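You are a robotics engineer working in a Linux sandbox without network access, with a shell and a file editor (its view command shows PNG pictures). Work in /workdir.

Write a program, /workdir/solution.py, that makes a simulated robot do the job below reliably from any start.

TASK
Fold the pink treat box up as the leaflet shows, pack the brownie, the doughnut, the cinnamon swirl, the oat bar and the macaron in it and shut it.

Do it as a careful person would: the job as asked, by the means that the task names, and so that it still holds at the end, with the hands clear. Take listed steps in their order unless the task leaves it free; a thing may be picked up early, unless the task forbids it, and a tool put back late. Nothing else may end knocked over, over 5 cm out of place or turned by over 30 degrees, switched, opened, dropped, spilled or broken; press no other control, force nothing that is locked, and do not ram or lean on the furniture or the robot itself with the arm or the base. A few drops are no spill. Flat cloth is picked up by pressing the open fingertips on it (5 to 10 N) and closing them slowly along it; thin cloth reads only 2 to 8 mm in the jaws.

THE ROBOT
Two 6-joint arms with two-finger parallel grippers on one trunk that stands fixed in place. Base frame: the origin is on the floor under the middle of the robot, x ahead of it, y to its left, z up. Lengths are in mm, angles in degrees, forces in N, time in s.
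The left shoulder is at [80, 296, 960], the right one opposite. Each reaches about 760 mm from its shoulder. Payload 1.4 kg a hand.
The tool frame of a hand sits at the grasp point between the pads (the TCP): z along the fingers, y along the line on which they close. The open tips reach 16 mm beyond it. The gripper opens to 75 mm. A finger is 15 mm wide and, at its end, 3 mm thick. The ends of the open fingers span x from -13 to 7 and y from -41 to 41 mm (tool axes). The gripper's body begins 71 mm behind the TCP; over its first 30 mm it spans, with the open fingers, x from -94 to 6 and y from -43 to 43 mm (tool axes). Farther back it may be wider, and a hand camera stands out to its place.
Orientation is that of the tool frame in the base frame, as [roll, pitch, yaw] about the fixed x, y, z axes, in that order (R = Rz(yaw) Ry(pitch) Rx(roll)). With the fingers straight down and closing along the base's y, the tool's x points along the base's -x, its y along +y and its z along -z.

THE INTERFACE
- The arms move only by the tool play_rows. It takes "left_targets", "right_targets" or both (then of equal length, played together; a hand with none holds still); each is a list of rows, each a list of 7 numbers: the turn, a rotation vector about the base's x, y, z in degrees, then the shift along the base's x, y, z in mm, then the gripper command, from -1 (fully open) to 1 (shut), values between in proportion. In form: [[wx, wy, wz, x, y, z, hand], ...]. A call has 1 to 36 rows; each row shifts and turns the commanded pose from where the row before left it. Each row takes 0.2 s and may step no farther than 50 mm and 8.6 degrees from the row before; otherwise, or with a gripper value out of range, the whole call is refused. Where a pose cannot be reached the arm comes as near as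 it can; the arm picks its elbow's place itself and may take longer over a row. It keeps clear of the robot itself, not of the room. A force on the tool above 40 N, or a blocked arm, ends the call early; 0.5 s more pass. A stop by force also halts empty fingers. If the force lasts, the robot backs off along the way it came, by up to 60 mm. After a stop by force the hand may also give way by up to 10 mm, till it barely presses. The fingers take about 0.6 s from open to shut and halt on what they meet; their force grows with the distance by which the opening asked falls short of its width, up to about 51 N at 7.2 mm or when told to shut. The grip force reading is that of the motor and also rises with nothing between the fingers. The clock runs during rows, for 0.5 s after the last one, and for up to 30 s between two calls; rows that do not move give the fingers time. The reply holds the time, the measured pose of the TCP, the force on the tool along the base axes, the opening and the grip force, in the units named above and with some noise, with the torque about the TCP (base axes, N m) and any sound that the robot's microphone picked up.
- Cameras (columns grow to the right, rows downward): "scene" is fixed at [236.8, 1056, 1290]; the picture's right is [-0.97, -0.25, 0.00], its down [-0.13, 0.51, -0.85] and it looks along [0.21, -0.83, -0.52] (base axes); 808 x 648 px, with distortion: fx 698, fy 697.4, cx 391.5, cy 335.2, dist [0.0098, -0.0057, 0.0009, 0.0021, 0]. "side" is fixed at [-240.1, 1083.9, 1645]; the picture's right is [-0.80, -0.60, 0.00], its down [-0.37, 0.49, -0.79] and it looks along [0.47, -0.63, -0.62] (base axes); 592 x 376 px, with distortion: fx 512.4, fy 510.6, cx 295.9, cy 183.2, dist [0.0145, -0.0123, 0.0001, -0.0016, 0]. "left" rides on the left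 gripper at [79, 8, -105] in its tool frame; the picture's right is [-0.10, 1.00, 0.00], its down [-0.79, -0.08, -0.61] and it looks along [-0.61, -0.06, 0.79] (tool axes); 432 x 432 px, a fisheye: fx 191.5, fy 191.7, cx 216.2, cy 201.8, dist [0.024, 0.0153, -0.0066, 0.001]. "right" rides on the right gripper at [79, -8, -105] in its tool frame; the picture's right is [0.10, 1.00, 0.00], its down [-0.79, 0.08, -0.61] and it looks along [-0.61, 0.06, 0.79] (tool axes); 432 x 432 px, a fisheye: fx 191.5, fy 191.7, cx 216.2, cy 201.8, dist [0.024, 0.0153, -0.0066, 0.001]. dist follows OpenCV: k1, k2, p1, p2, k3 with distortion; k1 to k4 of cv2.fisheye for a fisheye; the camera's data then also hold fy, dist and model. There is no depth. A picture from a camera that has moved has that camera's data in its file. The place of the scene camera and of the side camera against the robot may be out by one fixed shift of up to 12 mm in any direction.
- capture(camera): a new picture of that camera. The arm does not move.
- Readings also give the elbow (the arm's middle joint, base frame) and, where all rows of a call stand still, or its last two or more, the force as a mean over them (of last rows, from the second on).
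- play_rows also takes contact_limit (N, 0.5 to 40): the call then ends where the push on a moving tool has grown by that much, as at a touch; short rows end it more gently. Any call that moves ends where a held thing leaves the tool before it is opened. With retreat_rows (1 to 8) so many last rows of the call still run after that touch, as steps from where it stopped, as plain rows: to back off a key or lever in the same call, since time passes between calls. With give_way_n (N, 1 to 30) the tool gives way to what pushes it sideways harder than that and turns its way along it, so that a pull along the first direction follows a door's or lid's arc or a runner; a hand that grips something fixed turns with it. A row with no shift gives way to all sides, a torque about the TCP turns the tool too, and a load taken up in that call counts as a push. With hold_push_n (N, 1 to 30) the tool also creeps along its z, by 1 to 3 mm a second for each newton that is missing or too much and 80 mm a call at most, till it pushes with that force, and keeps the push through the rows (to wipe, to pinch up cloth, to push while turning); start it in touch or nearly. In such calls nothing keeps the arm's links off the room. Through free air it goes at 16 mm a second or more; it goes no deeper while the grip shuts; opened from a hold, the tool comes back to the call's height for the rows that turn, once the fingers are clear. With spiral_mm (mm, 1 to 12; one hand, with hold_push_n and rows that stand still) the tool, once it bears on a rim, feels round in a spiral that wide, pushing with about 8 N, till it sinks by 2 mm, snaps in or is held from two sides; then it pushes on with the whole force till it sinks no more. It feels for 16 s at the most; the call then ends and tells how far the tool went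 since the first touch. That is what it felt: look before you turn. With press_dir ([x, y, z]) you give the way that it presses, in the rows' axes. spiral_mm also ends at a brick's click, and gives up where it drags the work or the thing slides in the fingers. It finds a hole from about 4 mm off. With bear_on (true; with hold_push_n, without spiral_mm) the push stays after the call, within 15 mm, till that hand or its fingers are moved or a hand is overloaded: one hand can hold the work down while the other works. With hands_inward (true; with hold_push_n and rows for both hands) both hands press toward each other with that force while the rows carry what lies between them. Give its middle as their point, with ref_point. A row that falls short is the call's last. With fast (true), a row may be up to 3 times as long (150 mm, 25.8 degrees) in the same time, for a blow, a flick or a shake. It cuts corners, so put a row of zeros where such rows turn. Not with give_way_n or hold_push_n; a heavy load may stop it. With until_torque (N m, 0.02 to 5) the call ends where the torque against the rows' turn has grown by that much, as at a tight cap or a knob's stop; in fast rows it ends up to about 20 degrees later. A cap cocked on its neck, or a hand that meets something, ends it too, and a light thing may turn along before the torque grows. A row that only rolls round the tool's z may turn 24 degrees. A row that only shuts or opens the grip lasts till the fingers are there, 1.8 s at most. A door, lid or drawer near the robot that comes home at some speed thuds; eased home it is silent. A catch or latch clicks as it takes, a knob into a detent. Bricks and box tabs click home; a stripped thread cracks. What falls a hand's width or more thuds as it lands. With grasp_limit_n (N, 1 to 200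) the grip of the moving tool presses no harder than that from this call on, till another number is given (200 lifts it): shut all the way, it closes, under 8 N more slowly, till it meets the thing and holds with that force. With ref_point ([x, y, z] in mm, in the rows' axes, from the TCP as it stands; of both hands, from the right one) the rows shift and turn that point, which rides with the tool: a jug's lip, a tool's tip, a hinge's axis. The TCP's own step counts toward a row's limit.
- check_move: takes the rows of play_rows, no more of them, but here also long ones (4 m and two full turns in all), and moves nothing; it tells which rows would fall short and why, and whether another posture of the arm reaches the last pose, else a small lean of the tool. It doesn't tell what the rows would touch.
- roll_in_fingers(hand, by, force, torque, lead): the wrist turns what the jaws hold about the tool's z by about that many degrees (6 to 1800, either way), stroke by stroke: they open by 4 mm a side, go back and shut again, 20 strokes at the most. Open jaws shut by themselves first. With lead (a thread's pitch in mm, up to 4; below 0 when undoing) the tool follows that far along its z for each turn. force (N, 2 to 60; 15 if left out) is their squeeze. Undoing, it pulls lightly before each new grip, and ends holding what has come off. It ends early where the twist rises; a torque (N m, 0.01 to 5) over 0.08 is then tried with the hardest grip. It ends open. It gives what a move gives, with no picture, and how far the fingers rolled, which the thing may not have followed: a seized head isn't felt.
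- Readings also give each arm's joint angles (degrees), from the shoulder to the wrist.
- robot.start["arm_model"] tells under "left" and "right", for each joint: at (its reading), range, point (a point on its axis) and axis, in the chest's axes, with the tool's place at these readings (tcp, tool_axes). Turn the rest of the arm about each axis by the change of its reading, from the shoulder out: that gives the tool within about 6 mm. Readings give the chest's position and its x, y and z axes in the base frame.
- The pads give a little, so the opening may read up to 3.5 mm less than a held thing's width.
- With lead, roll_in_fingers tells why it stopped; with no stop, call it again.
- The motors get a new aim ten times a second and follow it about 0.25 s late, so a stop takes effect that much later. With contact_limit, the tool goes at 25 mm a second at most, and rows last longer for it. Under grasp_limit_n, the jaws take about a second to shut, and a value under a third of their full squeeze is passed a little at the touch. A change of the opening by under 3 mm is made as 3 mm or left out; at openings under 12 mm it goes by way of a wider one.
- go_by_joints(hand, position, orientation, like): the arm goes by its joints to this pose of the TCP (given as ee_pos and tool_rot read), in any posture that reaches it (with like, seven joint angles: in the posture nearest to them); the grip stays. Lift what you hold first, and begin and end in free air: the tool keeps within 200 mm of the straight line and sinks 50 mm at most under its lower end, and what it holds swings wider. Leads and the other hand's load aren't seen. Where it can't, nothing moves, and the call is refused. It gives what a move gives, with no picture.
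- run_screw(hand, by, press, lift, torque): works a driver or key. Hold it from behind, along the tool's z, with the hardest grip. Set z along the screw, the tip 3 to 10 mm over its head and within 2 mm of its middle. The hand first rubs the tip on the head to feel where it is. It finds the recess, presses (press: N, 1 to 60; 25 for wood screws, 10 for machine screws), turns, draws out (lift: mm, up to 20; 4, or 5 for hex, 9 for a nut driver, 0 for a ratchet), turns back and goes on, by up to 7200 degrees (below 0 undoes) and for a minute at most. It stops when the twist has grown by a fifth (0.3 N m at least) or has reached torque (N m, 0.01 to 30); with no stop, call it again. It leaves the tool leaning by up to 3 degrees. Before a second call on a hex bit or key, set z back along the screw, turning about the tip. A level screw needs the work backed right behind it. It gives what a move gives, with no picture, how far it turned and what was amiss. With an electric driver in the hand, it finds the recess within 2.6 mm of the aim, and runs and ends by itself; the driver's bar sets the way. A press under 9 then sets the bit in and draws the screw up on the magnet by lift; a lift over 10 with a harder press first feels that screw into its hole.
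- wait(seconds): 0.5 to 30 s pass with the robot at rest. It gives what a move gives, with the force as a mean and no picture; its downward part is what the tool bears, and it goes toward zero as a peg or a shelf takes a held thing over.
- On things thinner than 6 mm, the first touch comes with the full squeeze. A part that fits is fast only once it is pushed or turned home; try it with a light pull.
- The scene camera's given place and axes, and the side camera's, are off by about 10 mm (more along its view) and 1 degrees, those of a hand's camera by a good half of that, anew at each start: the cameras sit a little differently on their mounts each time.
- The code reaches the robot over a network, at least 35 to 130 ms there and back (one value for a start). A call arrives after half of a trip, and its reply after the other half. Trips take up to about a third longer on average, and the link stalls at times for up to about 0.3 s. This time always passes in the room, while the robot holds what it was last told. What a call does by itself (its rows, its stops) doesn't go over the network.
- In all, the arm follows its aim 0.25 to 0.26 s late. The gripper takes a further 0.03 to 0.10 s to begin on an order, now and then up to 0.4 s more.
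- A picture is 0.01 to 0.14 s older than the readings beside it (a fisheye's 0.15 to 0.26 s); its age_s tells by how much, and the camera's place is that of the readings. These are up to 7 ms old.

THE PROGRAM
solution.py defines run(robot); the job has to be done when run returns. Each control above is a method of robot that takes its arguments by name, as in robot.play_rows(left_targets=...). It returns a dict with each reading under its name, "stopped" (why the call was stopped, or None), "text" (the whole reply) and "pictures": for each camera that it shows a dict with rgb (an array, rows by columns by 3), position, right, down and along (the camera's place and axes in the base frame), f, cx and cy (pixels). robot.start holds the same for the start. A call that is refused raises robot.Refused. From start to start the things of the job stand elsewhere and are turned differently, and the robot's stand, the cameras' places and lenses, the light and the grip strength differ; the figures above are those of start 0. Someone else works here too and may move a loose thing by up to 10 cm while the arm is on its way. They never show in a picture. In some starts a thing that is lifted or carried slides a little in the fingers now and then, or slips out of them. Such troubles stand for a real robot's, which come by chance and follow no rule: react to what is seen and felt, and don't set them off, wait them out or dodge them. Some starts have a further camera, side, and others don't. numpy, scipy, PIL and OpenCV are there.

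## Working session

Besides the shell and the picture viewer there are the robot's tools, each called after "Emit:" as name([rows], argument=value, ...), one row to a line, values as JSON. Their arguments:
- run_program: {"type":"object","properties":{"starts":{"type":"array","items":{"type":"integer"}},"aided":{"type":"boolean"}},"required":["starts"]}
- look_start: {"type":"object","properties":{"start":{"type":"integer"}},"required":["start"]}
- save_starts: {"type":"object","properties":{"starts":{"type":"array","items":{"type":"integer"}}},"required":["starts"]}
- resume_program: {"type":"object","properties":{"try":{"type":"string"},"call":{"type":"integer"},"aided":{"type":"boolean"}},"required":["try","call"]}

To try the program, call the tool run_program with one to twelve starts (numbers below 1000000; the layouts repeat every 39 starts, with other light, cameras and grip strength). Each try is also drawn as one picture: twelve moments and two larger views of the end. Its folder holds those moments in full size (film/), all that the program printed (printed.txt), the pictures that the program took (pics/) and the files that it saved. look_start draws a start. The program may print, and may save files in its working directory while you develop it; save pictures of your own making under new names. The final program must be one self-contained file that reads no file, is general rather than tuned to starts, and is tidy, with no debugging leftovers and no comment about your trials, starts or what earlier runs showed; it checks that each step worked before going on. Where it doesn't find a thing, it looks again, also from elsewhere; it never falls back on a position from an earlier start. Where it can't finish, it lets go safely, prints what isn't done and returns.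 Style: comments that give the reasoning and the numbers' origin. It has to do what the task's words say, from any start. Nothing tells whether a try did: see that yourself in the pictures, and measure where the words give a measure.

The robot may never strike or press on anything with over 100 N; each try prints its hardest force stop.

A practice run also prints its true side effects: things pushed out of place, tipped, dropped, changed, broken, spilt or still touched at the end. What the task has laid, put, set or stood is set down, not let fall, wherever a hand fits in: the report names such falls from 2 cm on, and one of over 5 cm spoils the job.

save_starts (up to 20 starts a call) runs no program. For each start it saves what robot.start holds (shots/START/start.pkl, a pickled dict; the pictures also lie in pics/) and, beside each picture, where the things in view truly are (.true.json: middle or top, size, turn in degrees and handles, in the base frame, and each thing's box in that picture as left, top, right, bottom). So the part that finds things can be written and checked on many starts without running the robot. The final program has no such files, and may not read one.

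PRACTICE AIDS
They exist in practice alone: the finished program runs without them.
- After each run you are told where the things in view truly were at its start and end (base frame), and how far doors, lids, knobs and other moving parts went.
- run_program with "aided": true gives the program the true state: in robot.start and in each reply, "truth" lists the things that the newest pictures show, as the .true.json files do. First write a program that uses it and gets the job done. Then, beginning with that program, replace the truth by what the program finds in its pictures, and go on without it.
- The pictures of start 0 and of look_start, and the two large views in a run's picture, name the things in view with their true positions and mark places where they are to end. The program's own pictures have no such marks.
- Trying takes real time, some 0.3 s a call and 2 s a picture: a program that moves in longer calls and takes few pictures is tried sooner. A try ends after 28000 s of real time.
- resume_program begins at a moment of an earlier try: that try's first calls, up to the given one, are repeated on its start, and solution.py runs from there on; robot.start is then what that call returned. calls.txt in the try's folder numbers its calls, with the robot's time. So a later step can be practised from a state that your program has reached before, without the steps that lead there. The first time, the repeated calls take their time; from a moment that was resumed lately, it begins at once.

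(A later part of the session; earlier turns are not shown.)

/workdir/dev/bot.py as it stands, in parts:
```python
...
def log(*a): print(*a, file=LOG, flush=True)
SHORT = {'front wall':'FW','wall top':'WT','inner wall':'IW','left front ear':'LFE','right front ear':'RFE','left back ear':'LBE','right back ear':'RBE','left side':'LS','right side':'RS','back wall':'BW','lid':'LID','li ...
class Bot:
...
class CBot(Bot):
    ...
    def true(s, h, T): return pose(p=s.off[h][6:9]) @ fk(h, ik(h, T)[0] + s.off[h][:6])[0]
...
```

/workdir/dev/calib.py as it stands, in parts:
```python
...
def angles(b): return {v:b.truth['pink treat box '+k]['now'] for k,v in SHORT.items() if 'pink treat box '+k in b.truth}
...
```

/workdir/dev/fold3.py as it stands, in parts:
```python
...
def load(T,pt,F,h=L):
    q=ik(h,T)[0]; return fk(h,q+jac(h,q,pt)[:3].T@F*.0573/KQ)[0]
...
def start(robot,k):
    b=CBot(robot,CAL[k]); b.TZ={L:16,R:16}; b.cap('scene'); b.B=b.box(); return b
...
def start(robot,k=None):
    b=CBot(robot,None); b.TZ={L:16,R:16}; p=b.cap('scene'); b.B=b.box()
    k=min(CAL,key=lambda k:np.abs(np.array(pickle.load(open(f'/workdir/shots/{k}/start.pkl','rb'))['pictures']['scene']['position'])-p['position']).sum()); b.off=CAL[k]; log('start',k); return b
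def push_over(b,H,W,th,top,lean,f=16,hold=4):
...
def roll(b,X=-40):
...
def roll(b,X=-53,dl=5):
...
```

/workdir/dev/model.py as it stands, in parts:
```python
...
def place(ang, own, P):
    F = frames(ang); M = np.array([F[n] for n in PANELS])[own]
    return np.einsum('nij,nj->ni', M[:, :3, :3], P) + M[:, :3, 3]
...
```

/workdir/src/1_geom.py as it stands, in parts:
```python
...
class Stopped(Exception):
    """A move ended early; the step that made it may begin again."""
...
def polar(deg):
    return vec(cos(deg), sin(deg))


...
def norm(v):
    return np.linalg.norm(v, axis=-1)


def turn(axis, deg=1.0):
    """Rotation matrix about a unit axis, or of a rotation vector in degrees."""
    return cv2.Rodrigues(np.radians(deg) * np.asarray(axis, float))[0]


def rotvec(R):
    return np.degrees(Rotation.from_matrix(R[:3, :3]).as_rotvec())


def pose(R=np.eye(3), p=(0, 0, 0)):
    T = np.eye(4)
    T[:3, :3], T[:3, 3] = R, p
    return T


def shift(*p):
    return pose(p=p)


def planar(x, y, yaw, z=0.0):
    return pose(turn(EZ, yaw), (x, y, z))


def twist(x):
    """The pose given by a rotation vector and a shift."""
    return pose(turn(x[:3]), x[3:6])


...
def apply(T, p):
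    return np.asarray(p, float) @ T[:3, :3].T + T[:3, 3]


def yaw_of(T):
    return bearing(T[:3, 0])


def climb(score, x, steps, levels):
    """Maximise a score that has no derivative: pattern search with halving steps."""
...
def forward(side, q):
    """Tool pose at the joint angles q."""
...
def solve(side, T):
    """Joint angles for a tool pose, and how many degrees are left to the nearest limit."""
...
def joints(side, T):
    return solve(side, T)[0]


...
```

```bash
cd /workdir && cat > src/2_blank.py <<'E'
# ------------------------------------------------------------------------------ the blank

# The blank's frame has its origin on the table under the middle of the base, x toward the right
# side and y toward the lid.  The outlines are measured in pictures of the flat blank.
CARD = 3.0                          # thickness; the hinges lie half way through it


def mirrored(outline, sx=-1, sy=1):
    return [(sx * x, sy * y) for x, y in outline[::sx * sy]]


def symmetric(*half):
    return list(half) + mirrored(half)


SIDE = [(96.5, -75.7), (150, -75.7), (150, 75.7), (96.5, 75.7)]
EAR = [(99.5, 75.7), (148.5, 75.7), (148.5, 117.5), (139, 136), (99.5, 136)]
WING = [(92, 138), (103.5, 141), (114.6, 150.5), (125.8, 166.5), (137, 189), (137, 256.5),
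        (92, 272.3)]
PANELS = {  # name: parent, a point of the hinge, the bearing in which the panel leaves it, outline
    "base": (None, None, None, symmetric((96.5, -79), (96.5, 79))),
    "right side": ("base", (96.5, 0), 0, SIDE),
    "left side": ("base", (-96.5, 0), 180, mirrored(SIDE)),
    "right back ear": ("right side", (124, 75.7), 90, EAR),
    "left back ear": ("left side", (-124, 75.7), 90, mirrored(EAR)),
    "right front ear": ("right side", (124, -75.7), -90, mirrored(EAR, 1, -1)),
    "left front ear": ("left side", (-124, -75.7), -90, mirrored(EAR, -1, -1)),
    "front wall": ("base", (0, -79), -90, symmetric((98, -132.3), (98, -79))),
    "wall top": ("front wall", (0, -132.3), -90, symmetric((93, -139), (93, -132.3))),
    "inner wall": ("wall top", (0, -139), -90, symmetric(
        (36, -190.5), (38, -193), (68, -193), (70, -190.5), (90.5, -190.5), (93, -139))),
    "back wall": ("base", (0, 79), 90, symmetric((96.5, 79), (96.5, 132.2))),
    "lid": ("back wall", (0, 132.2), 90, symmetric((92, 132.2), (92, 280))),
    "right wing": ("lid", (92, 215), 0, WING),
    "left wing": ("lid", (-92, 215), 180, mirrored(WING)),
    "flap": ("lid", (0, 280), 90, symmetric((87, 280), (75, 324))),
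}
FLAT = dict.fromkeys(PANELS, 0.0)


def panel_poses(angles):
    """For each panel, the pose that takes its flat outline to its folded place."""
    poses = {"base": np.eye(4)}
    for name, (parent, point, leaves, _) in PANELS.items():
        if parent:
            R, on_hinge = turn(vec(*polar(leaves - 90), 0), angles[name]), vec(*point, CARD / 2)
            poses[name] = poses[parent] @ pose(R, on_hinge - R @ on_hinge)
    return poses


def edge_points(outline, spacing, phase):
    """Points along a counter-clockwise outline, and the outward normals there."""
    corners, points, normals = np.array(outline, float), [], []
    for a, edge in zip(corners, np.roll(corners, -1, 0) - corners):
        count = max(1, round(norm(edge) / spacing))
        points += [(*(a + edge * (i + phase) / count), 0) for i in range(count)]
        normals += [vec(edge[1], -edge[0], 0) / norm(edge)] * count
    return np.array(points), np.array(normals)


CORNERS = {name: edge_points(panel[3], 25, 0)[0] for name, panel in PANELS.items()}
EDGES = {name: edge_points(panel[3], 4, 0.5) for name, panel in PANELS.items()}


# ------------------------------------------------------------------------------- pictures

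def soft_step(x):
    return 0.5 + 0.5 * np.tanh(x / 2)


def sample(image, pixels):
    pixels = np.float32(pixels if pixels.ndim == 3 else pixels[None])
    return cv2.remap(image, pixels, None, cv2.INTER_LINEAR)


class View:
    """A picture with its camera's pose, labelled by colour."""

    def __init__(self, picture):
        self.data = picture
        u, _, vt = np.linalg.svd(np.column_stack([picture[k] for k in ("right", "down", "along")]))
        self.pose = pose(u @ vt, picture["position"])
        # Log colour ratios do not change with the light.  Taken relative to the card, which is
        # the one large thing near (0.42, 0), they lose the camera's colour cast as well.
        rgb = cv2.GaussianBlur(np.float32(picture["rgb"]), (0, 0), 0.7) + 2
        red, blue = np.log(rgb[..., 0] / rgb[..., 1]), np.log(rgb[..., 2] / rgb[..., 1])
        card = (red > 0.25) & (red < 0.65) & (np.abs(blue) < 0.18) & (rgb[..., 0] > 90)
        red0, blue0, light0 = ([np.median(a[card]) for a in (red, blue, rgb[..., 0])]
                               if card.sum() > 200 else (0.42, 0.0, 180.0))
        self.rgb, self.red, self.blue = rgb / light0, red - red0, blue - blue0
        light = np.log(self.rgb.max(axis=2))
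        self.pink = (soft_step((self.red + 0.2) / 0.04) * soft_step((0.4 - self.red) / 0.05)
                     * soft_step((self.blue + 0.2) / 0.04) * soft_step((light + 1.1) / 0.1))
        # Table, board and floor all lack blue.  The robot is grey, so it counts for neither:
        # what it hides is unknown.
        self.ground = soft_step((-0.2 - self.blue) / 0.03) * soft_step((light + 1.7) / 0.1)
        self.evidence = self.pink - self.ground

    def project(self, points):
        """Pixels of points in the base frame."""
        x, y, z = np.moveaxis(apply(inv(self.pose), points), -1, 0)
        k = self.data["dist"]
        if self.data["model"] == "fisheye":
            r = np.hypot(x, y) + 1e-9
            t = np.minimum(np.arctan2(r, z), 1.9)
            scale = t * np.polyval([*k[3::-1], 1], t * t) / r
            a, b = x * scale, y * scale
        else:
            x, y = x / np.maximum(z, 1), y / np.maximum(z, 1)
            r2 = np.minimum(x * x + y * y, 2)
            scale = np.polyval([k[4], k[1], k[0], 1], r2)
            a = x * scale + 2 * k[2] * x * y + k[3] * (r2 + 2 * x * x)
            b = y * scale + 2 * k[3] * x * y + k[2] * (r2 + 2 * y * y)
        return np.stack([self.data["cx"] + self.data["f"] * a,
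                         self.data["cy"] + self.data["fy"] * b], -1)

    def faces(self, box, angles):
        """For each panel, the pose of the face that it turns toward the camera."""
        for name, T in panel_poses(angles).items():
            T = box @ T
            upper = (self.pose[:3, 3] - T[:3, 3]) @ T[:3, 2] > CARD / 2
            yield name, T @ shift(0, 0, CARD) if upper else T

    def silhouette(self, box, angles):
        outlines = [apply(T, CORNERS[name]) for name, T in self.faces(box, angles)]
        pixels = np.int32(16 * self.project(np.concatenate(outlines)))
        mask = np.zeros(self.pink.shape, np.uint8)
        for outline in np.split(pixels, np.cumsum([len(o) for o in outlines[:-1]])):
            cv2.fillPoly(mask, [outline], 1, shift=4)
        return mask

    def support(self, box, angles):
        """Pink pixels less ground pixels within the model's silhouette."""
        mask = self.silhouette(box, angles)
        return cv2.mean(self.evidence, mask)[0] * cv2.countNonZero(mask)

    def find_edges(self, pixels, normals, reach):
        """Along each normal, the offset at which pink gives way to ground, and if it does so."""
        steps = np.arange(-reach - 3, reach + 6.1, 0.5)
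        lines = pixels[:, None] + steps[:, None] * normals[:, None]
        pink, ground, rgb = (sample(a, lines) for a in (self.pink, self.ground, self.rgb))
        colour = np.concatenate([0.5 * rgb, 1.5 * (rgb[..., :1] - rgb[..., 1:2])], axis=2)
        offsets = steps[6:-12]

        def beside(a, pixels_out):
            first = round(6 + 2 * pixels_out)
            return a[:, first:first + len(offsets)]

        slope = norm(beside(colour, 0.5) - beside(colour, -0.5))
        drop = (np.minimum(beside(pink, -3), beside(pink, -2))
                - np.minimum(beside(pink, 1.5), beside(pink, 2.5))).clip(0)
        drop *= np.maximum(beside(ground, 3), beside(ground, 6))     # beyond the dark cut edge
        rows = np.arange(len(pixels))
        best = (np.sqrt(slope) * drop * np.exp(-0.5 * (offsets / reach) ** 2)).argmax(axis=1)
        found = drop[rows, best] > 0.3
        near = (best[:, None] + np.arange(-3, 4)).clip(0, len(offsets) - 1)
        weight = slope[rows[:, None], near] ** 6 + 1e-20            # centre of the steepest part
        return (offsets[near] * weight).sum(axis=1) / weight.sum(axis=1), found

    def match_outline(self, box, angles, reach):
        """Pair the model's silhouette with the picture's.

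        Gives points by panel, and for each the pixel found and the normal there."""
        mask, points, targets, normals = self.silhouette(box, angles), {}, [], []
        for name, T in self.faces(box, angles):
            flat, out = EDGES[name]
            pixels = self.project(apply(T, flat))
            along = self.project(apply(T, flat + np.cross(EZ, out))) - pixels
            outward = self.project(apply(T, flat + out)) - pixels
            normal = along[:, ::-1] * (1, -1) / (norm(along)[:, None] + 1e-9)
            normal *= np.sign((outward * normal).sum(axis=1))[:, None]
            eye = apply(inv(T), self.pose[:3, 3])
            offset, found = self.find_edges(pixels, normal, reach)
            found &= abs(eye[2]) > 0.12 * norm(flat - eye)          # not seen edge-on
            found &= sample(mask, pixels + 2 * normal)[0] + sample(mask, pixels + 4 * normal)[0] == 0
            points[name] = flat[found]
            targets.append((pixels + offset[:, None] * normal)[found])
            normals.append(normal[found])
        return points, np.concatenate(targets), np.concatenate(normals)

    def fit_outline(self, box, angles, slack, loose, reaches):
        """Fit the box's pose and its hinges to the picture, by robust Gauss-Newton steps.

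        slack holds the expected errors of the pose (turn about the camera, shift) and loose
        those of the hinges.  Gives pose, angles and the number of edge points that agree."""
        eye, sigma = shift(*self.pose[:3, 3]), np.r_[slack, list(loose.values())]

        def state(x):
            bent = {name: angles[name] + d for name, d in zip(loose, x[6:])}
            return eye @ twist(x) @ inv(eye) @ box, {**angles, **bent}

        def misses(x):
            placed = np.concatenate([apply(T, points[n]) for n, T in self.faces(*state(x))])
            return ((self.project(placed) - targets) * normals).sum(axis=1)

        x = np.zeros(len(sigma))
        for reach in reaches:
            points, targets, normals = self.match_outline(*state(x), reach)
            miss = misses(x)
            J = np.column_stack([(misses(x + 0.01 * e) - miss) / 0.01 for e in np.eye(len(x))])
            for i in range(5):
                scale = max(0.7, reach / (2 + i))
                weight = (scale + miss ** 2 / scale) ** -2
                step = -np.linalg.solve(J.T * weight @ J + np.diag(sigma ** -2),
                                        J.T @ (weight * miss) + x / sigma ** 2)
                x, miss = x + step, miss + J @ step
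        return *state(x), int((np.abs(miss) < 1.5).sum())

    def track(self, box, angles, ranges, slack=(0.3, 0.3, 3, 10, 10, 1.5)):
        """Find the box near where it was.  ranges bounds the hinges that may have moved."""
        def state(x):
            bent = {name: np.clip(a, *ranges[name]) for name, a in zip(ranges, x[3:])}
            return box @ planar(*x[:3]), {**angles, **bent}

        def score(x):
            # The small cost keeps what the picture does not show at its expected value.
            return self.support(*state(x)) - 2 * np.abs(x - start).sum()

        x = start = np.r_[0.0, 0, 0, [angles[name] for name in ranges]]
        steps = np.r_[12, 12, 4, [8] * len(ranges)]
        x, _ = climb(score, x, steps, 2)
        for i, (low, high) in enumerate(ranges.values(), 3):
            trials = [np.r_[x[:i], a, x[i + 1:]] for a in np.arange(low, high, 6)]
            x = max(trials + [x], key=score)
        x, _ = climb(score, x, steps / 2, 3)
        loose = {name: 4 if name in ranges else 1 for name in PANELS
                 if name in ranges or angles[name]}
        return self.fit_outline(*state(x), slack, loose, (6, 4, 3))


def top_view(view, image, height, cell):
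    """An image resampled on a level grid over the work area; rows are y, columns x."""
    x, y = np.meshgrid(np.arange(-100, 1000, cell), np.arange(-600, 900, cell))
    return sample(image, view.project(np.stack([x, y, np.full(x.shape, height)], -1))), x, y


def find_blank(views):
    """Pose of the flat blank: where its shape, at any turn, covers most pink and least ground."""
    cell, half = 6, 60
    grids = [top_view(view, view.evidence, TABLE + CARD, cell) for view in views]
    evidence, (_, x, y) = sum(grid[0] for grid in grids), grids[0]
    best = (-np.inf, None)
    for yaw in range(-180, 180, 5):
        shape = np.zeros((2 * half + 1, 2 * half + 1), np.float32)
        for corners in CORNERS.values():
            outline = apply(planar(0, 0, yaw), corners)[:, :2] / cell + half
            cv2.fillPoly(shape, [np.int32(outline.round())], 1)
        cover = cv2.filter2D(evidence, -1, shape, borderType=cv2.BORDER_CONSTANT)
        i = cover.argmax()
        if cover.flat[i] > best[0]:
            best = (cover.flat[i], planar(x.flat[i], y.flat[i], yaw, TABLE))
    view = max(views, key=lambda v: v.support(best[1], FLAT))
    x, _ = climb(lambda x: view.support(best[1] @ planar(*x), FLAT), vec(0, 0, 0), (8, 8, 3), 3)
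    # The blank covers 0.125 square metres; ask for a third of that.
    return best[1] @ planar(*x) if best[0] * cell ** 2 > 40000 else None


E
cat > tools/lib.py <<'E'
import glob,pickle,json,sys,time
for f in sorted(glob.glob('/workdir/src/[0-8]*.py')): exec(compile(open(f).read(),f,'exec'))
np.set_printoptions(precision=1,suppress=True,linewidth=200)
TN={n:'pink treat box '+{'flap':'lid flap','left wing':'left lid wing','right wing':'right lid wing'}.get(n,n) for n in PANELS}
def things(s):
    th={}
    for f in glob.glob(f'/workdir/shots/{s}/pics/*.true.json'):
        for t in json.load(open(f))['things']: th[t['name']]=t
    return th
def shot(s): return pickle.load(open(f'/workdir/shots/{s}/start.pkl','rb'))
def tbox(th): b=th['pink treat box']; return planar(*b['centre'][:2],b['yaw'],TABLE)
def tang(th): return {n:(th[TN[n]]['now'] if TN[n] in th and abs(th[TN[n]]['now'])>1.5 else 0.) for n in PANELS}
def xyw(T): return vec(T[0,3],T[1,3],yaw_of(T))
def overlay(v,box,ang,z=1):
    im=np.ascontiguousarray(v.data['rgb']).copy(); c,_=cv2.findContours(v.silhouette(box,ang),cv2.RETR_LIST,cv2.CHAIN_APPROX_NONE); cv2.drawContours(im,c,-1,(0,0,255),1); return im
def mont(f,ims,cols,w):
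    ims=[cv2.resize(i,(w,w*ims[0].shape[0]//ims[0].shape[1]),interpolation=cv2.INTER_AREA) for i in ims]; ims+=[ims[0]*0]*(-len(ims)%cols)
    cv2.imwrite(f,np.vstack([np.hstack(ims[i:i+cols]) for i in range(0,len(ims),cols)])[...,::-1])
def label(v): return np.uint8(np.dstack([v.pink,v.ground,v.pink*0])*255)
E
cat > /tmp/t.py <<'E'
exec(open('/workdir/tools/lib.py').read())
o=[]
for s in range(39):
    P=shot(s)['pictures']; t=time.time(); vs=[View(P[c]) for c in ('scene',) if c in P]; B=find_blank(vs)
    o.append(f"{s}:{None if B is None else (xyw(B)-xyw(tbox(things(s)))).round().astype(int)}")
print(' '.join(o),time.time()-t)
E
python3 /tmp/t.py
```

```text
0:[-6 11  0] 1:[ 5 22  0] 2:[ 3 -2  0] 3:[-2 -7  1] 4:[ 3 -1  0] 5:[ -2 -13   1] 6:[  7 -31   0] 7:[ -7 -36  -3] 8:[ -4 -25  -2] 9:[-58  16   0] 10:[ 22 -15   1] 11:[30 -2  0] 12:[ 9 10 -2] 13:[ 8 17  1] 14:[-33  17   0] 15:[ 0 15  0] 16:[-30  11  -1] 17:[-30   1  -2] 18:[23 26  1] 19:[-17  -3   0] 20:[ -7 -17  -1] 21:[9 7 0] 22:[ -67  221 -174] 23:[16  4  1] 24:[ 3 13  0] 25:[ -3 -28  -1] 26:[-17  34   0] 27:[-13  13   1] 28:[  5 -19   0] 29:[  3 -11   0] 30:[-49  12  -1] 31:[-20   9  -1] 32:[  4 -27   1] 33:[20  6  0] 34:[ 33 -17   2] 35:[ 1 14  0] 36:[-14   6   0] 37:[-6 -2 -1] 38:[7 9 1] 0.31736016273498535
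```

```bash
cd /workdir && cat > /tmp/t.py <<'E'
exec(open('/workdir/tools/lib.py').read())
ims=[]
for s in (22,9,7):
    P=shot(s)['pictures']; v=View(P['scene']); B=find_blank([v]); ims+=[overlay(v,B,FLAT),label(v)]
mont('/workdir/out/a.png',ims,2,520)
o=[]
for s in range(39):
    P=shot(s)['pictures']; t=time.time(); vs=[View(P[c]) for c in P]; B=find_blank(vs)
    o.append(f"{s}:{None if B is None else (xyw(B)-xyw(tbox(things(s)))).round().astype(int)}")
print(' '.join(o),time.time()-t)
E
python3 /tmp/t.py
```

```text
0:[-9 10  0] 1:[ 6 22  1] 2:[ 2 -3 -1] 3:[-2 -7  1] 4:[ 3 -1  0] 5:[ -2 -13   1] 6:[  7 -32   0] 7:[ -2 -31  -1] 8:[ -3 -23  -1] 9:[5 0 1] 10:[ 23 -17   1] 11:[29 -2  0] 12:[ 6 11 -1] 13:[ 7 18  1] 14:[-32  19   0] 15:[-1 15  0] 16:[-31  13  -1] 17:[-32   1  -2] 18:[20 24  0] 19:[-17  -3   0] 20:[ -7 -18  -1] 21:[9 8 0] 22:[-37  39   1] 23:[18  3  1] 24:[ 6 16  1] 25:[ -4 -27  -1] 26:[-19  34   0] 27:[-14  13   1] 28:[  3 -19   0] 29:[  3 -11   0] 30:[ 11 -11   3] 31:[-21   9  -1] 32:[  6 -27   2] 33:[20  7  0] 34:[ 39 -19   3] 35:[ 4 16  1] 36:[-12   7   1] 37:[-6 -2 -1] 38:[ 5 10  1] 0.3553588390350342
```

View /workdir/out/a.png

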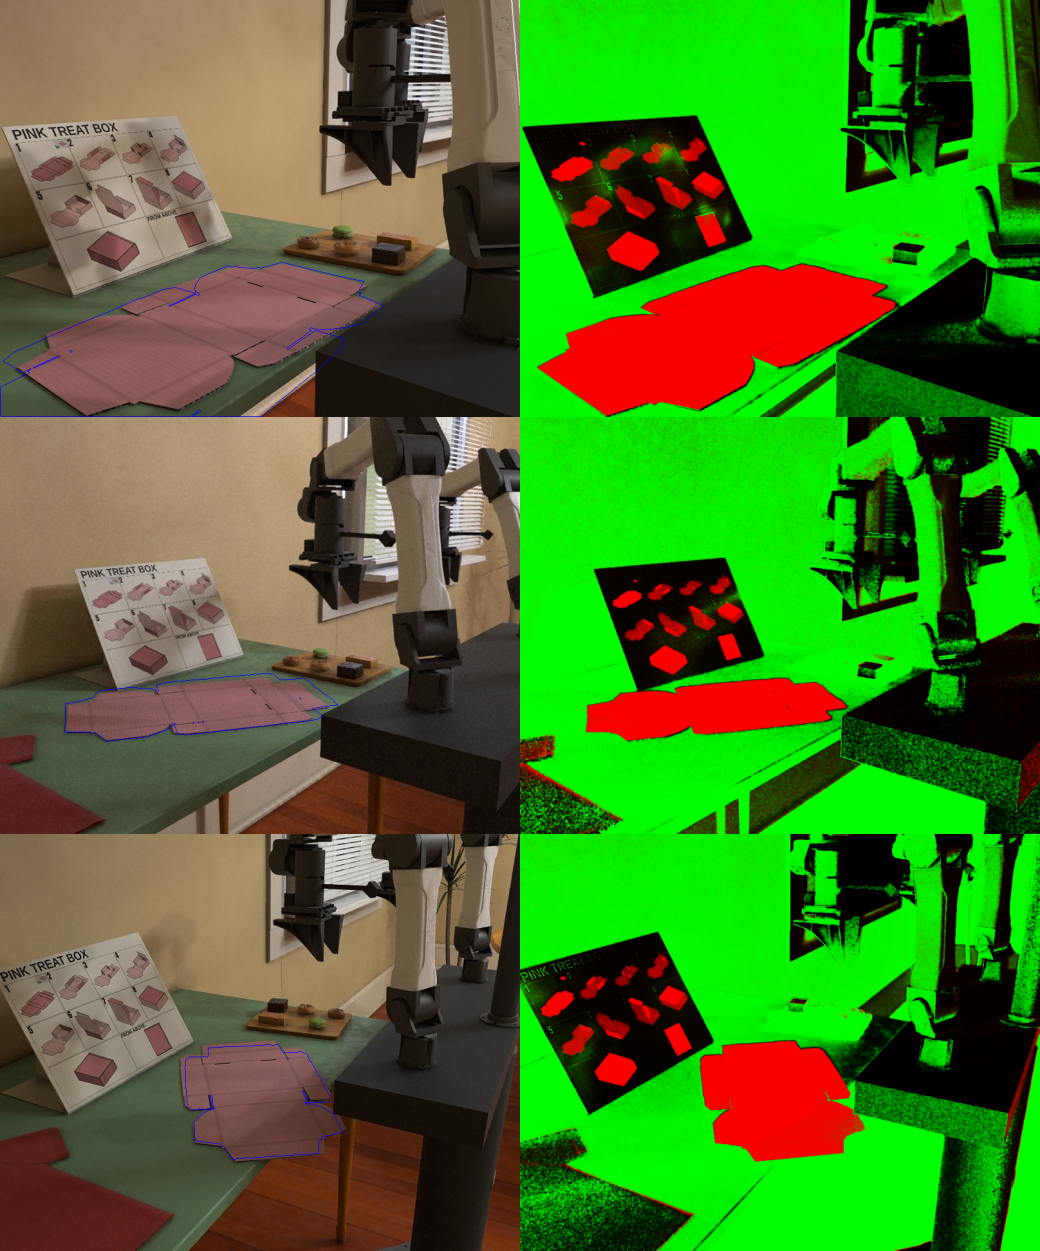

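```bash
cd /workdir && python3 - <<'E'
s=open('src/2_blank.py').read()
a=s.index("        # Table, board and floor all lack blue."); b=s.index("        self.evidence =")
s=s[:a]+'''        # The ground is the green table or the brown board and floor.  The robot is grey, so it
        # counts for neither: what it hides is unknown.
        green, brown = (-0.7 - self.red - self.blue) / 0.04, (-0.5 - self.blue) / 0.04
        self.ground = soft_step(np.maximum(green, brown)) * soft_step((light + 1.5) / 0.1)
'''+s[b:]
open('src/2_blank.py','w').write(s)
E
cat >> tools/lib.py <<'E'
V=vec
CAL={1:{'left':V(-0.29, -0.16, 0.25, 0.0, 1.06, -0.98, -0.48, -0.03, 0.41, 5.33, -1.4, -4.26, 0.05, -0.11, -0.08),'right':V(0.9, -0.6, 0.63, -0.38, -1.52, 2.24, 3.49, -4.17, -3.51, 6.82, -5.03, -0.53, 0.03, 0.0, 0.17)},
4:{'left':V(-0.45, -0.1, -0.22, -1.3, 1.3, -1.71, -7.56, 0.64, -0.12, -1.03, -3.6, 0.42, 0.06, 0.11, 0.11),'right':V(-0.78, 1.54, -1.43, 2.51, -0.25, -2.42, 3.69, -0.45, -2.16, -7.26, -1.07, -1.26, -0.22, -0.33, -0.27)},
33:{'left':V(-0.17, -0.33, 0.2, 0.72, -0.9, 1.57, 3.13, 2.09, -1.7, 0.66, -3.6, -2.79, -0.41, -0.39, -0.11),'right':V(-1.2, 1.34, -0.68, 1.27, 1.47, -1.76, 5.58, -1.87, -3.85, -3.11, 6.03, -6.93, 1.12, 0.17, -0.03)}}
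def oldview(p,k):
    v=View(p); h=p['cam']; x=CAL[k][h]; m=p['meas'][h]
    v.tool=shift(*x[6:9])@forward(h,joints(h,m)+x[:6]); v.pose=v.tool@shift(*x[9:12])@inv(m)@v.pose@pose(turn(x[12:15])); return v
E
cat > /tmp/t.py <<'E'
exec(open('/workdir/tools/lib.py').read())
rng=np.random.default_rng(0); ims=[]
for run in sys.argv[1:]:
  k=int(run.split('start')[1]); last=dict(FLAT)
  for i,p in enumerate(pickle.load(open(f'/workdir/runs/{run}/pics.pkl','rb'))):
    A=tang(p['truth'])
    if i==0: last=A
    if p['cam'] not in MOUNT: continue
    v=oldview(p,k); B=tbox(p['truth']); ch=[n for n in A if abs(A[n]-last[n])>5 and n!='wall top']; last=A
    A0={n:(a+rng.normal()*(10 if n in ch else 1) if a else 0) for n,a in A.items()}
    t=time.time(); B1,A1,c=v.track(B@planar(*rng.normal(size=3)*(12,12,4)),A0,{n:(0,120) for n in ch})
    tip=apply(v.tool,TIP); e=apply(inv(B1),tip)-apply(inv(B),tip)
    print(i,p['cam'][0],e,'%.1f'%(yaw_of(B1)-yaw_of(B)),c,' '.join(f"{''.join(w[0] for w in n.split())}={A[n]:.0f}/{A1[n]:.0f}" for n in ch),'%.1fs'%(time.time()-t) if i<3 else '')
    ims.append(overlay(v,B1,A1))
mont('/workdir/out/a.png',ims[-12:],4,300)
E
python3 /tmp/t.py 055_start33 055_start4 065_start33 081_start33 082_start33
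```

```text
1 l [ 1.8  1.2 -0.9] -0.1 179  0.2s
2 l [ 2.9  0.1 -0.8] -0.2 179 iw=7/9 0.1s
3 l [ 2.  -0.2 -1.5] -0.0 164 iw=21/21 
4 l [ 0.9 -1.3  1.3] -0.3 201 iw=83/83 
5 l [ 1.5 -0.1 -0.4] -0.1 172 ls=11/15 
6 l [ 5.   2.3 -1.8] -0.2 165 ls=28/37 
7 l [1.7 0.4 0.5] -0.5 128 ls=79/77 
8 l [2.4 1.9 0.3] -0.7 119 rs=8/8 
9 l [ 2.  -2.  -0.2] 0.3 121 rs=23/19 
10 l [ 3.  -2.   0.1] 0.7 157 rs=79/76 
11 l [ 2.8 -0.5 -0.7] -0.2 127 rfe=89/88 
12 l [ 1.5 -3.  -0.9] -0.7 161 lfe=90/78 
13 l [-1.7  0.1 -0.3] -0.7 239 lbe=84/82 
14 l [ 3.3 -0.4  0.1] -0.7 181 rbe=89/89 
15 l [ 3.2 -0.8 -0. ] -0.6 92 fw=20/14 
17 l [ 2.1 -5.9  1.4] -1.1 194 fw=36/24 
18 l [ 1.  -3.4  0.5] -0.6 152 rfe=115/92 lfe=116/120 fw=56/54 iw=113/110 
1 l [ 1.   0.6 -0.6] -0.0 173  0.1s
2 l [ 1.6  0.1 -0.8] 0.1 171  0.1s
3 l [ 0.4 -0.3 -0.8] 0.6 160 iw=20/21 
4 l [ 0.5 -1.2  1.5] -0.1 186 iw=83/85 
5 l [ 0.4 -2.5  0.7] -0.3 191  
1 l [ 2.3 -0.  -1.5] -0.3 94  0.1s
2 l [ 2.  -1.3  0.5] -0.3 157  0.1s
3 l [ 1.2 -0.9  0. ] 0.1 232  
4 l [-0.7  0.1 -0.9] -0.5 238 rw=10/12 
5 l [-1.2  0.2 -0.8] -0.2 236 rw=28/29 
7 l [ 0.2 -1.2 -2. ] 0.0 252 rw=69/69 
8 l [ 0.  -2.2 -1.6] 0.2 194  
10 l [ 2.  -2.3 -0.1] 0.0 201 rw=87/87 
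11 l [-0.5 -4.  -0.5] -0.7 189 lw=8/9 
12 l [ 1.9 -2.1 -0.7] 0.1 133 lw=28/28 
14 l [-2.3 -3.5 -1.7] -0.8 217 lw=69/69 
15 l [-2.1 -2.3 -0.8] -0.8 198  
17 l [-2.6 -2.8 -0.7] -0.5 158 lw=96/104 
18 l [ 2.5 -3.3 -1.7] 0.3 159 f=12/13 
19 l [ 1.4  0.6 -0.7] 0.2 112 f=29/18 
21 l [ 3.3 -2.3 -2.7] 0.6 166 f=84/78 
22 l [ 2.5 -1.4 -2.8] 0.2 223  
1 l [  0.8 -20.9  -1.7] -0.2 83  0.1s
2 r [ 3.9  0.9 -3.5] 0.7 90 rw=87/87 lw=95/76 f=54/60 0.2s
4 r [ 6.6 -4.3 -0.4] 0.8 67 bw=90/91 l=60/56 
6 r [ 3.5  1.  -5. ] 0.6 165  
7 r [ 3.1  0.7 -4.9] 0.7 161  
8 r [ 3.7  0.9 -5.4] 0.6 146  
9 r [ 6.5 -4.2 -3.9] 1.0 105 lfe=90/102 l=75/69 f=85/85 
11 r [ 8.  -1.  -2.2] 0.8 132 f=79/54 
13 r [ 5.4 -3.1 -2.8] 0.4 131 l=83/66 f=54/52 
15 r [ 5.8 -2.6 -4.1] 0.3 145 bw=62/69 l=53/45 
1 r [-49.6   0.2  -5.1] 0.4 137  0.1s
2 r [11.2 -4.6 -1.9] -1.1 43 iw=92/99 0.1s
3 r [15.4 -4.1 -0.6] 0.1 32 lfe=90/78 l=73/74 f=106/90 
5 r [-46.9  -4.4  -3.5] 0.4 79 f=112/93 
7 r [-49.   -1.9  -4.1] 0.5 121 l=85/60 f=93/94 
8 l [3.6 1.1 1.4] -0.8 152 ls=90/102 l=94/88 f=86/77 
```

```bash
cd /workdir && cat >> tools/lib.py <<'E'
def matches(v,B,A,z=1.5,reach=3):
    im=cv2.resize(np.ascontiguousarray(v.data['rgb']),None,fx=z,fy=z,interpolation=cv2.INTER_CUBIC); pts,tg,n=v.match_outline(B,A,reach)
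    for nm,T in v.faces(B,A):
        for u in v.project(apply(T,EDGES[nm][0][::2])): cv2.circle(im,tuple(np.int32(16*((u+.5)*z-.5))),8,(255,255,0),-1,cv2.LINE_AA,4)
    for u in tg: cv2.circle(im,tuple(np.int32(16*((u+.5)*z-.5))),20,(0,0,255),-1,cv2.LINE_AA,4)
    return im
E
cat > /tmp/u.py <<'E'
exec(open('/workdir/tools/lib.py').read())
ims=[]
for run,i in (('055',6),('055',17),('065',19),('082',1)):
    p=pickle.load(open(f'/workdir/runs/{run}_start33/pics.pkl','rb'))[i]; v=oldview(p,33); ims.append(matches(v,tbox(p['truth']),tang(p['truth']),1.4,6))
mont('/workdir/out/a.png',ims,2,604)
E
python3 /tmp/u.py
```

```text
(no output)
```

View /workdir/out/a.png

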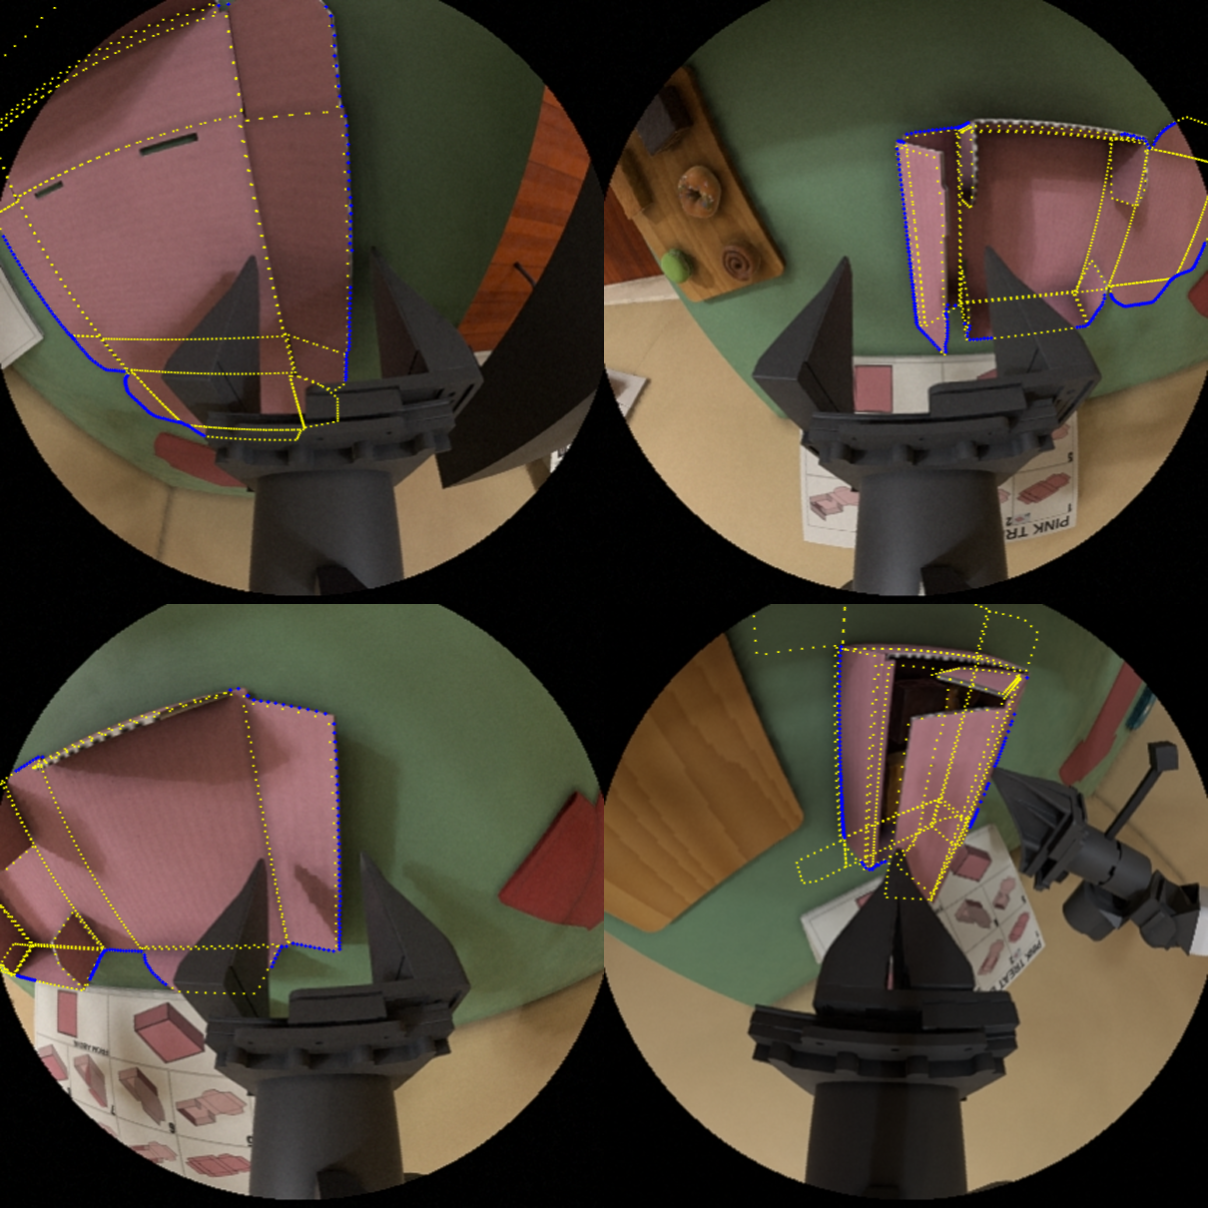

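```bash
cd /workdir && cat > /tmp/u.py <<'E'
exec(open('/workdir/tools/lib.py').read())
Y,Z=np.meshgrid(np.arange(-75,75,.25),np.arange(30,-70,-.25)); ims=[]
for h in MOUNT:
    acc=[];rgb=[]
    for s in range(39):
        r=shot(s); v=View(r['pictures'][h]); T=pose(Rotation.from_euler('xyz',r[h+'_tool_rot'],degrees=True).as_matrix(),r[h+'_ee_pos'])
        px=v.project(apply(T,np.stack([Y*0+6,Y,Z],-1))); im=np.float32(r['pictures'][h]['rgb']); 
        m=sample(np.clip(v.pink+v.ground,0,1),px)>.5; acc.append(m); rgb.append(sample(im,px))
    acc=np.array(acc)
    for z in (14,12,10,8,5,0,-5,-10,-15,-20,-30,-40,-45,-50):
        row=acc[:,int((30-z)*4)].mean(0); e=Y[0][1:][np.diff((row<.45)*1)!=0]; print(h[0],z,e,end=' |')
    print(); ims+=[np.uint8(np.dstack([acc.mean(0)*255]*3)),np.uint8(np.clip(rgb[33]*1.5,0,255))]
mont('/workdir/out/a.png',ims,2,500)
E
python3 /tmp/u.py
```

```text
l 14 [] |l 12 [] |l 10 [] |l 8 [-39.2 -38.8] |l 5 [-43.2 -42.5 -41.5 -41.2 -40.8 -40.5 -40.2 -36.8 -36.2 -36.  -35.8 -35.2] |l 0 [-42.2 -33.5  36.8  37.   38.2  39.   39.2  40. ] |l -5 [-44.8 -31.5  35.5  41.2] |l -10 [-46.8 -30.5  33.8  42.5] |l -15 [-49.  -29.5  33.8  44.8] |l -20 [-50.5 -28.2 -27.8 -27.5  32.5  46.8] |l -30 [-54.2 -26.5  30.8  51.5] |l -40 [-71.2 -66.5 -65.  -61.  -24.5  27.2  57. ] |l -45 [-22.5  25.8  59.2] |l -50 [-21.2   6.8   9.8  10.5  16.2  25.2  62. ] |
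r 14 [-50.8 -49.8 -43.8 -43.5 -40.   37.   38.   38.2  40.2] |r 12 [-37.5 -37.2 -37.  -36.2 -35.8 -35.5 -35.2 -35.  -34.8  36.   40.5  41.2  42.8] |r 10 [-34.8 -34.5 -34.   34.8  44. ] |r 8 [-33.5  33.2  43.8] |r 5 [-31.5  32.2  44.2] |r 0 [-29.   30.8  45.   45.2  45.5] |r -5 [-28.  30.  46.] |r -10 [-27.5  28.   47.5] |r -15 [-28.2  26.5  26.8  27.   49.5] |r -20 [-27.2  25.8  50.2] |r -30 [-25.   24.2  56.2] |r -40 [-24.5  22.   60.5] |r -45 [-23.   20.8  63.8  64.   64.5] |r -50 [-21.5  19.   66.5] |
```

View /workdir/out/a.png

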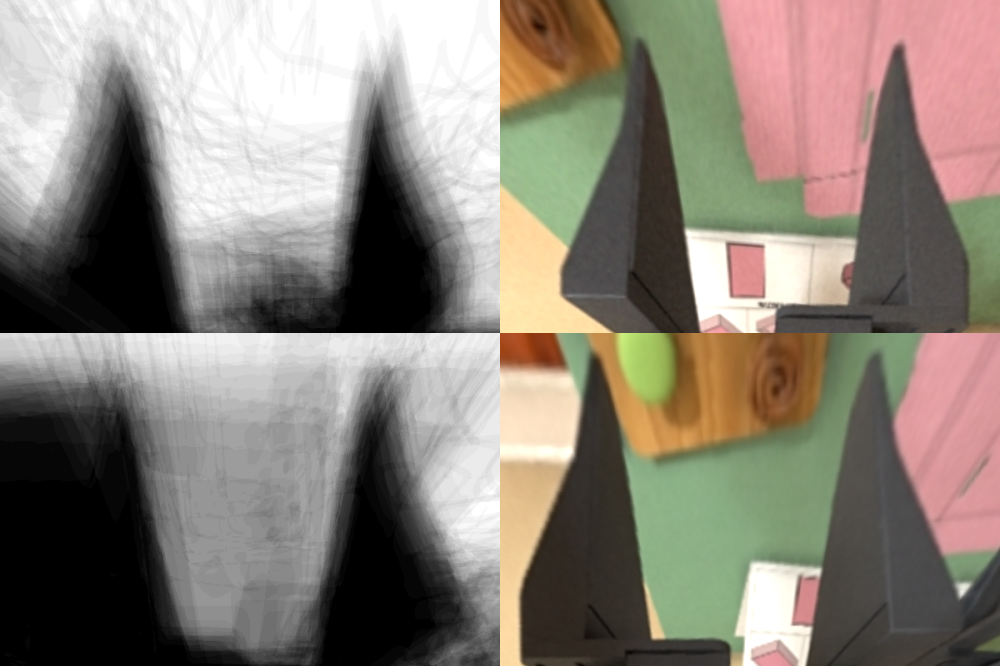

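```bash
cd /workdir && cat > src/3_calib.py <<'E'
# ---------------------------------------------------------------------------- calibration

class Calibration:
    """How an arm truly differs from its readings."""

    # Expected errors: six joint offsets, shift of the arm's foot, turn and shift of its camera.
    SIGMA = vec(1.5, 1, 1, 3, 3, 3, 8, 8, 8, 0.5, 0.5, 0.5, 5, 5, 5)

    def __init__(self, side, x=np.zeros(15)):
        self.side, self.offsets, self.foot, self.camera_error = side, x[:6], x[6:9], x[9:15]

    def true(self, read):
        return shift(*self.foot) @ forward(self.side, joints(self.side, read) + self.offsets)

    def read(self, true):
        """The inverse of true, kept just inside what the joints can do."""
        q = joints(self.side, shift(*-self.foot) @ true) - self.offsets
        lowest = np.r_[JOINT_MIN[:2], ELBOW_CRANK + 3, JOINT_MIN[3:]]
        return forward(self.side, np.clip(q, lowest + 0.7, JOINT_MAX - 0.7))

    def camera(self, read_tool, read_camera):
        """The true pose of the hand camera."""
        return (self.true(read_tool) @ shift(*self.camera_error[3:]) @ inv(read_tool)
                @ read_camera @ pose(turn(self.camera_error[:3])))


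OPEN_TIPS = np.array([(4.5, -38.8, 16), (4.5, 38.8, 16)])    # their corners that the camera sees


def find_fingertips(views, tool):
    """Pixels of the two open fingertips: the ends of what is dark in the mean of many views."""
    light = np.mean([view.rgb.max(axis=2) for view in views], axis=0)
    rows, columns = np.indices(light.shape)
    tips = []
    for u, v in views[0].project(apply(tool, OPEN_TIPS)):
        window = (abs(columns - u) < 22) & (abs(rows - v - 8) < 30)
        dark, bright = np.percentile(light[window], [5, 60])
        _, labels, stats, _ = cv2.connectedComponentsWithStats(
            np.uint8(window & (light < (dark + bright) / 2)))
        finger = labels == 1 + stats[1:, cv2.CC_STAT_AREA].argmax()
        top = rows[finger].min()
        tips.append((columns[finger & (rows < top + 3)].mean(), top - 0.5))
    return np.array(tips)


def calibrate(side, shots, box, box_sigma):
    """Calibration and the blank's pose from (view, read tool pose) pairs of the flat blank.

    Each outline gives the camera's pose against the blank; the fingertips tie the camera to the
    tool.  The second round starts from the first one's result, so it may search more narrowly."""
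    views, tools = zip(*shots)
    cameras, tips = [view.pose for view in views], find_fingertips(views, tools[0])
    sigma = np.r_[Calibration.SIGMA, box_sigma]

    def place(x):
        calibration = Calibration(side, x)
        for view, tool, camera in zip(views, tools, cameras):
            view.pose = calibration.camera(tool, camera)
        return calibration, box @ planar(*x[15:])

    def misses(x):
        calibration, blank = place(x)
        errors = [inv(views[i].pose) @ blank @ seen for i, seen in sightings]
        pixels = views[0].project(apply(calibration.true(tools[0]), OPEN_TIPS))
        return np.r_[np.ravel([(rotvec(e) / 0.3, e[:3, 3]) for e in errors]),
                     (pixels - tips).ravel() / 0.7, x / sigma]

    x = np.zeros(len(sigma))
    for slack, reaches in ((4, (20, 14, 9, 5, 3)), (2, (8, 5, 3, 3))):
        blank, sightings = place(x)[1], []
        for i, view in enumerate(views):
            near, _ = climb(lambda d: view.support(blank @ planar(*d), FLAT), vec(0, 0, 0),
                            (12, 12, 4), 3)
            seen, _, count = view.fit_outline(blank @ planar(*near), FLAT,
                                              slack * vec(1, 1, 1, 5, 5, 5), {}, reaches)
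            if count > 80:
                sightings.append((i, inv(seen) @ view.pose))
        if len(sightings) < 5:
            raise Stopped(f"the {side} camera does not show the blank well enough")
        x = least_squares(misses, x, loss="cauchy", f_scale=2 * slack - 2).x
    if np.median(np.abs(misses(x)[:6 * len(sightings)])) > 1.5:
        raise Stopped(f"the {side} camera's views of the blank disagree")
    return place(x)


E
cat > /tmp/u.py <<'E'
exec(open('/workdir/tools/lib.py').read())
ls=least_squares
def least_squares(*a,**k):
    global RES; RES=ls(*a,**k); return RES
for k in (1,4,16,33):
    P=pickle.load(open(f'/workdir/runs/050_start{k}/pics.pkl','rb')); B=find_blank([View(p) for p in shot(k)['pictures'].values()]); 
    for h,n,sg in (('left',8,(40,40,5)),('right',6,(.5,.5,.1))):
        t=time.time(); c,B=calibrate(h,[(View(p),p['meas'][h]) for p in P if p['cam']==h][:n],B,sg)
        print(k,h[0],c.offsets,c.foot,c.camera_error,xyw(B)-xyw(tbox(things(k))),len(RES.fun),'%.1f %.1f'%(np.median(abs(RES.fun[:-22])),abs(RES.fun[:-22]).max()),RES.fun[-22:-18],'%.0fs'%(time.time()-t))
        if k in CAL: x=CAL[k][h]; print('   ',x[:6],x[6:9],x[[12,13,14,9,10,11]])
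E
python3 /tmp/u.py
```

```text
1 l [ 0.2 -0.3  0.6 -0.2  1.2 -0.9] [0.2 0.7 2.1] [ 0.  -0.2 -0.2  5.2 -1.6 -3.2] [1.  4.2 0.5] 70 0.5 3.2 [ 0.7 -0.4 -2.1  0.1] 2s
    [-0.3 -0.2  0.2  0.   1.1 -1. ] [-0.5 -0.   0.4] [ 0.1 -0.1 -0.1  5.3 -1.4 -4.3]
1 r [ 1.3 -0.1  0.6 -0.6 -1.1  2.3] [ 9.5 -2.4  0.4] [-0.2 -0.6 -0.2  8.3 -4.  -0.3] [1.  4.2 0.4] 58 0.5 1.2 [ 0.5 -0.1 -2.5  0.3] 2s
    [ 0.9 -0.6  0.6 -0.4 -1.5  2.2] [ 3.5 -4.2 -3.5] [ 0.   0.   0.2  6.8 -5.  -0.5]
4 l [-0.1 -0.3 -0.1 -1.3  1.5 -2. ] [-0.3 -0.1  0.6] [ 0.1 -0.1  0.2 -1.3 -3.   1.3] [8.  1.8 0.5] 70 0.5 4.2 [ 0.6 -1.1 -2.5  0.7] 2s
    [-0.5 -0.1 -0.2 -1.3  1.3 -1.7] [-7.6  0.6 -0.1] [ 0.1  0.1  0.1 -1.  -3.6  0.4]
4 r [-0.1  1.9 -1.4  2.3 -0.6 -2.1] [17.1 -2.   1.4] [-0.4 -0.3 -0.4 -7.4 -1.7 -1.3] [8.  1.9 0.5] 58 0.7 3.7 [ 0.5  0.1 -5.3 -0.1] 2s
    [-0.8  1.5 -1.4  2.5 -0.2 -2.4] [ 3.7 -0.5 -2.2] [-0.2 -0.3 -0.3 -7.3 -1.1 -1.3]
16 l [ 0.   0.1  0.7  1.6 -0.5  1. ] [-0.8  0.6  2.7] [-0.1  0.3 -0.   2.4  2.6 -4.9] [-10.5  -2.9  -0. ] 70 0.5 4.2 [ 1.8  0.4 -1.3  0.1] 2sTraceback (most recent call last):
  File "/tmp/u.py", line 8, in <module>
    t=time.time(); c,B=calibrate(h,[(View(p),p['meas'][h]) for p in P if p['cam']==h][:n],B,sg)
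                       ~~~~~~~~~^^^^^^^^^^^^^^^^^^^^^^^^^^^^^^^^^^^^^^^^^^^^^^^^^^^^^^^^^^^^^^^
  File "/workdir/src/3_calib.py", line 79, in calibrate
    raise Stopped(f"the {side} camera does not show the blank well enough")
Stopped: the right camera does not show the blank well enough
```

```bash
cd /workdir && sed -i 's/(4.5, -38.8, 16), (4.5, 38.8, 16)/(4.5, -39.5, 16), (4.5, 39.5, 16)/' src/3_calib.py && python3 - <<'E'
s=open('/workdir/src/2_blank.py').read()
s=s.replace('''        green, brown = (-0.7 - self.red - self.blue) / 0.04, (-0.5 - self.blue) / 0.04
        self.ground = soft_step(np.maximum(green, brown)) * soft_step((light + 1.5) / 0.1)
''','''        green, brown = (-0.7 - self.red - self.blue) / 0.04, (-0.5 - self.blue) / 0.04
        self.ground = soft_step(np.maximum(green, brown)) * soft_step((light + 1.5) / 0.1)
        self.table = self.ground * (self.red < -0.47)
''')
open('/workdir/src/2_blank.py','w').write(s)
E
cat > /tmp/u.py <<'E'
exec(open('/workdir/tools/lib.py').read())
ims=[];M={}
for s in range(39):
    B=tbox(things(s)); acc=[]
    for c,p in shot(s)['pictures'].items():
        v=View(p); near,_=climb(lambda d:v.support(B@planar(*d),FLAT),vec(0,0,0),(12,12,4),3)
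        S,_,n=v.fit_outline(B@planar(*near),FLAT,vec(1,1,1,30,30,15)*(3 if c in MOUNT else 1.5),{},(14,9,5,3,3))
        if n<120: continue
        v.pose=B@inv(S)@v.pose; g,x,y=top_view(v,np.maximum(v.table,v.pink*v.silhouette(B,FLAT)),TABLE,5); acc.append(g)
    free=cv2.morphologyEx(np.uint8(np.max(acc,0)>.5),cv2.MORPH_CLOSE,np.ones((4,4))); M[s]=free
    im=np.dstack([free*200]*3)
    for T,col in ((B,(255,0,0)),(planar(410,240,0),(0,0,255))):
        m=np.zeros(free.shape,np.uint8)
        for c in CORNERS.values(): cv2.fillPoly(m,[np.int32((apply(T,c)[:,:2]-(-100,-600))/5)],1)
        cv2.drawContours(im,cv2.findContours(m,cv2.RETR_EXTERNAL,1)[0],-1,col,1)
    im=np.ascontiguousarray(im[90:280,40:190].transpose(1,0,2)[::-1,::-1]); cv2.putText(im,str(s),(2,14),0,.5,(0,255,0)); ims.append(im)
mont('/workdir/out/a.png',ims,7,190); pickle.dump(M,open('/workdir/out/free.pkl','wb'))
E
python3 /tmp/u.py
```

```text
(no output)
```

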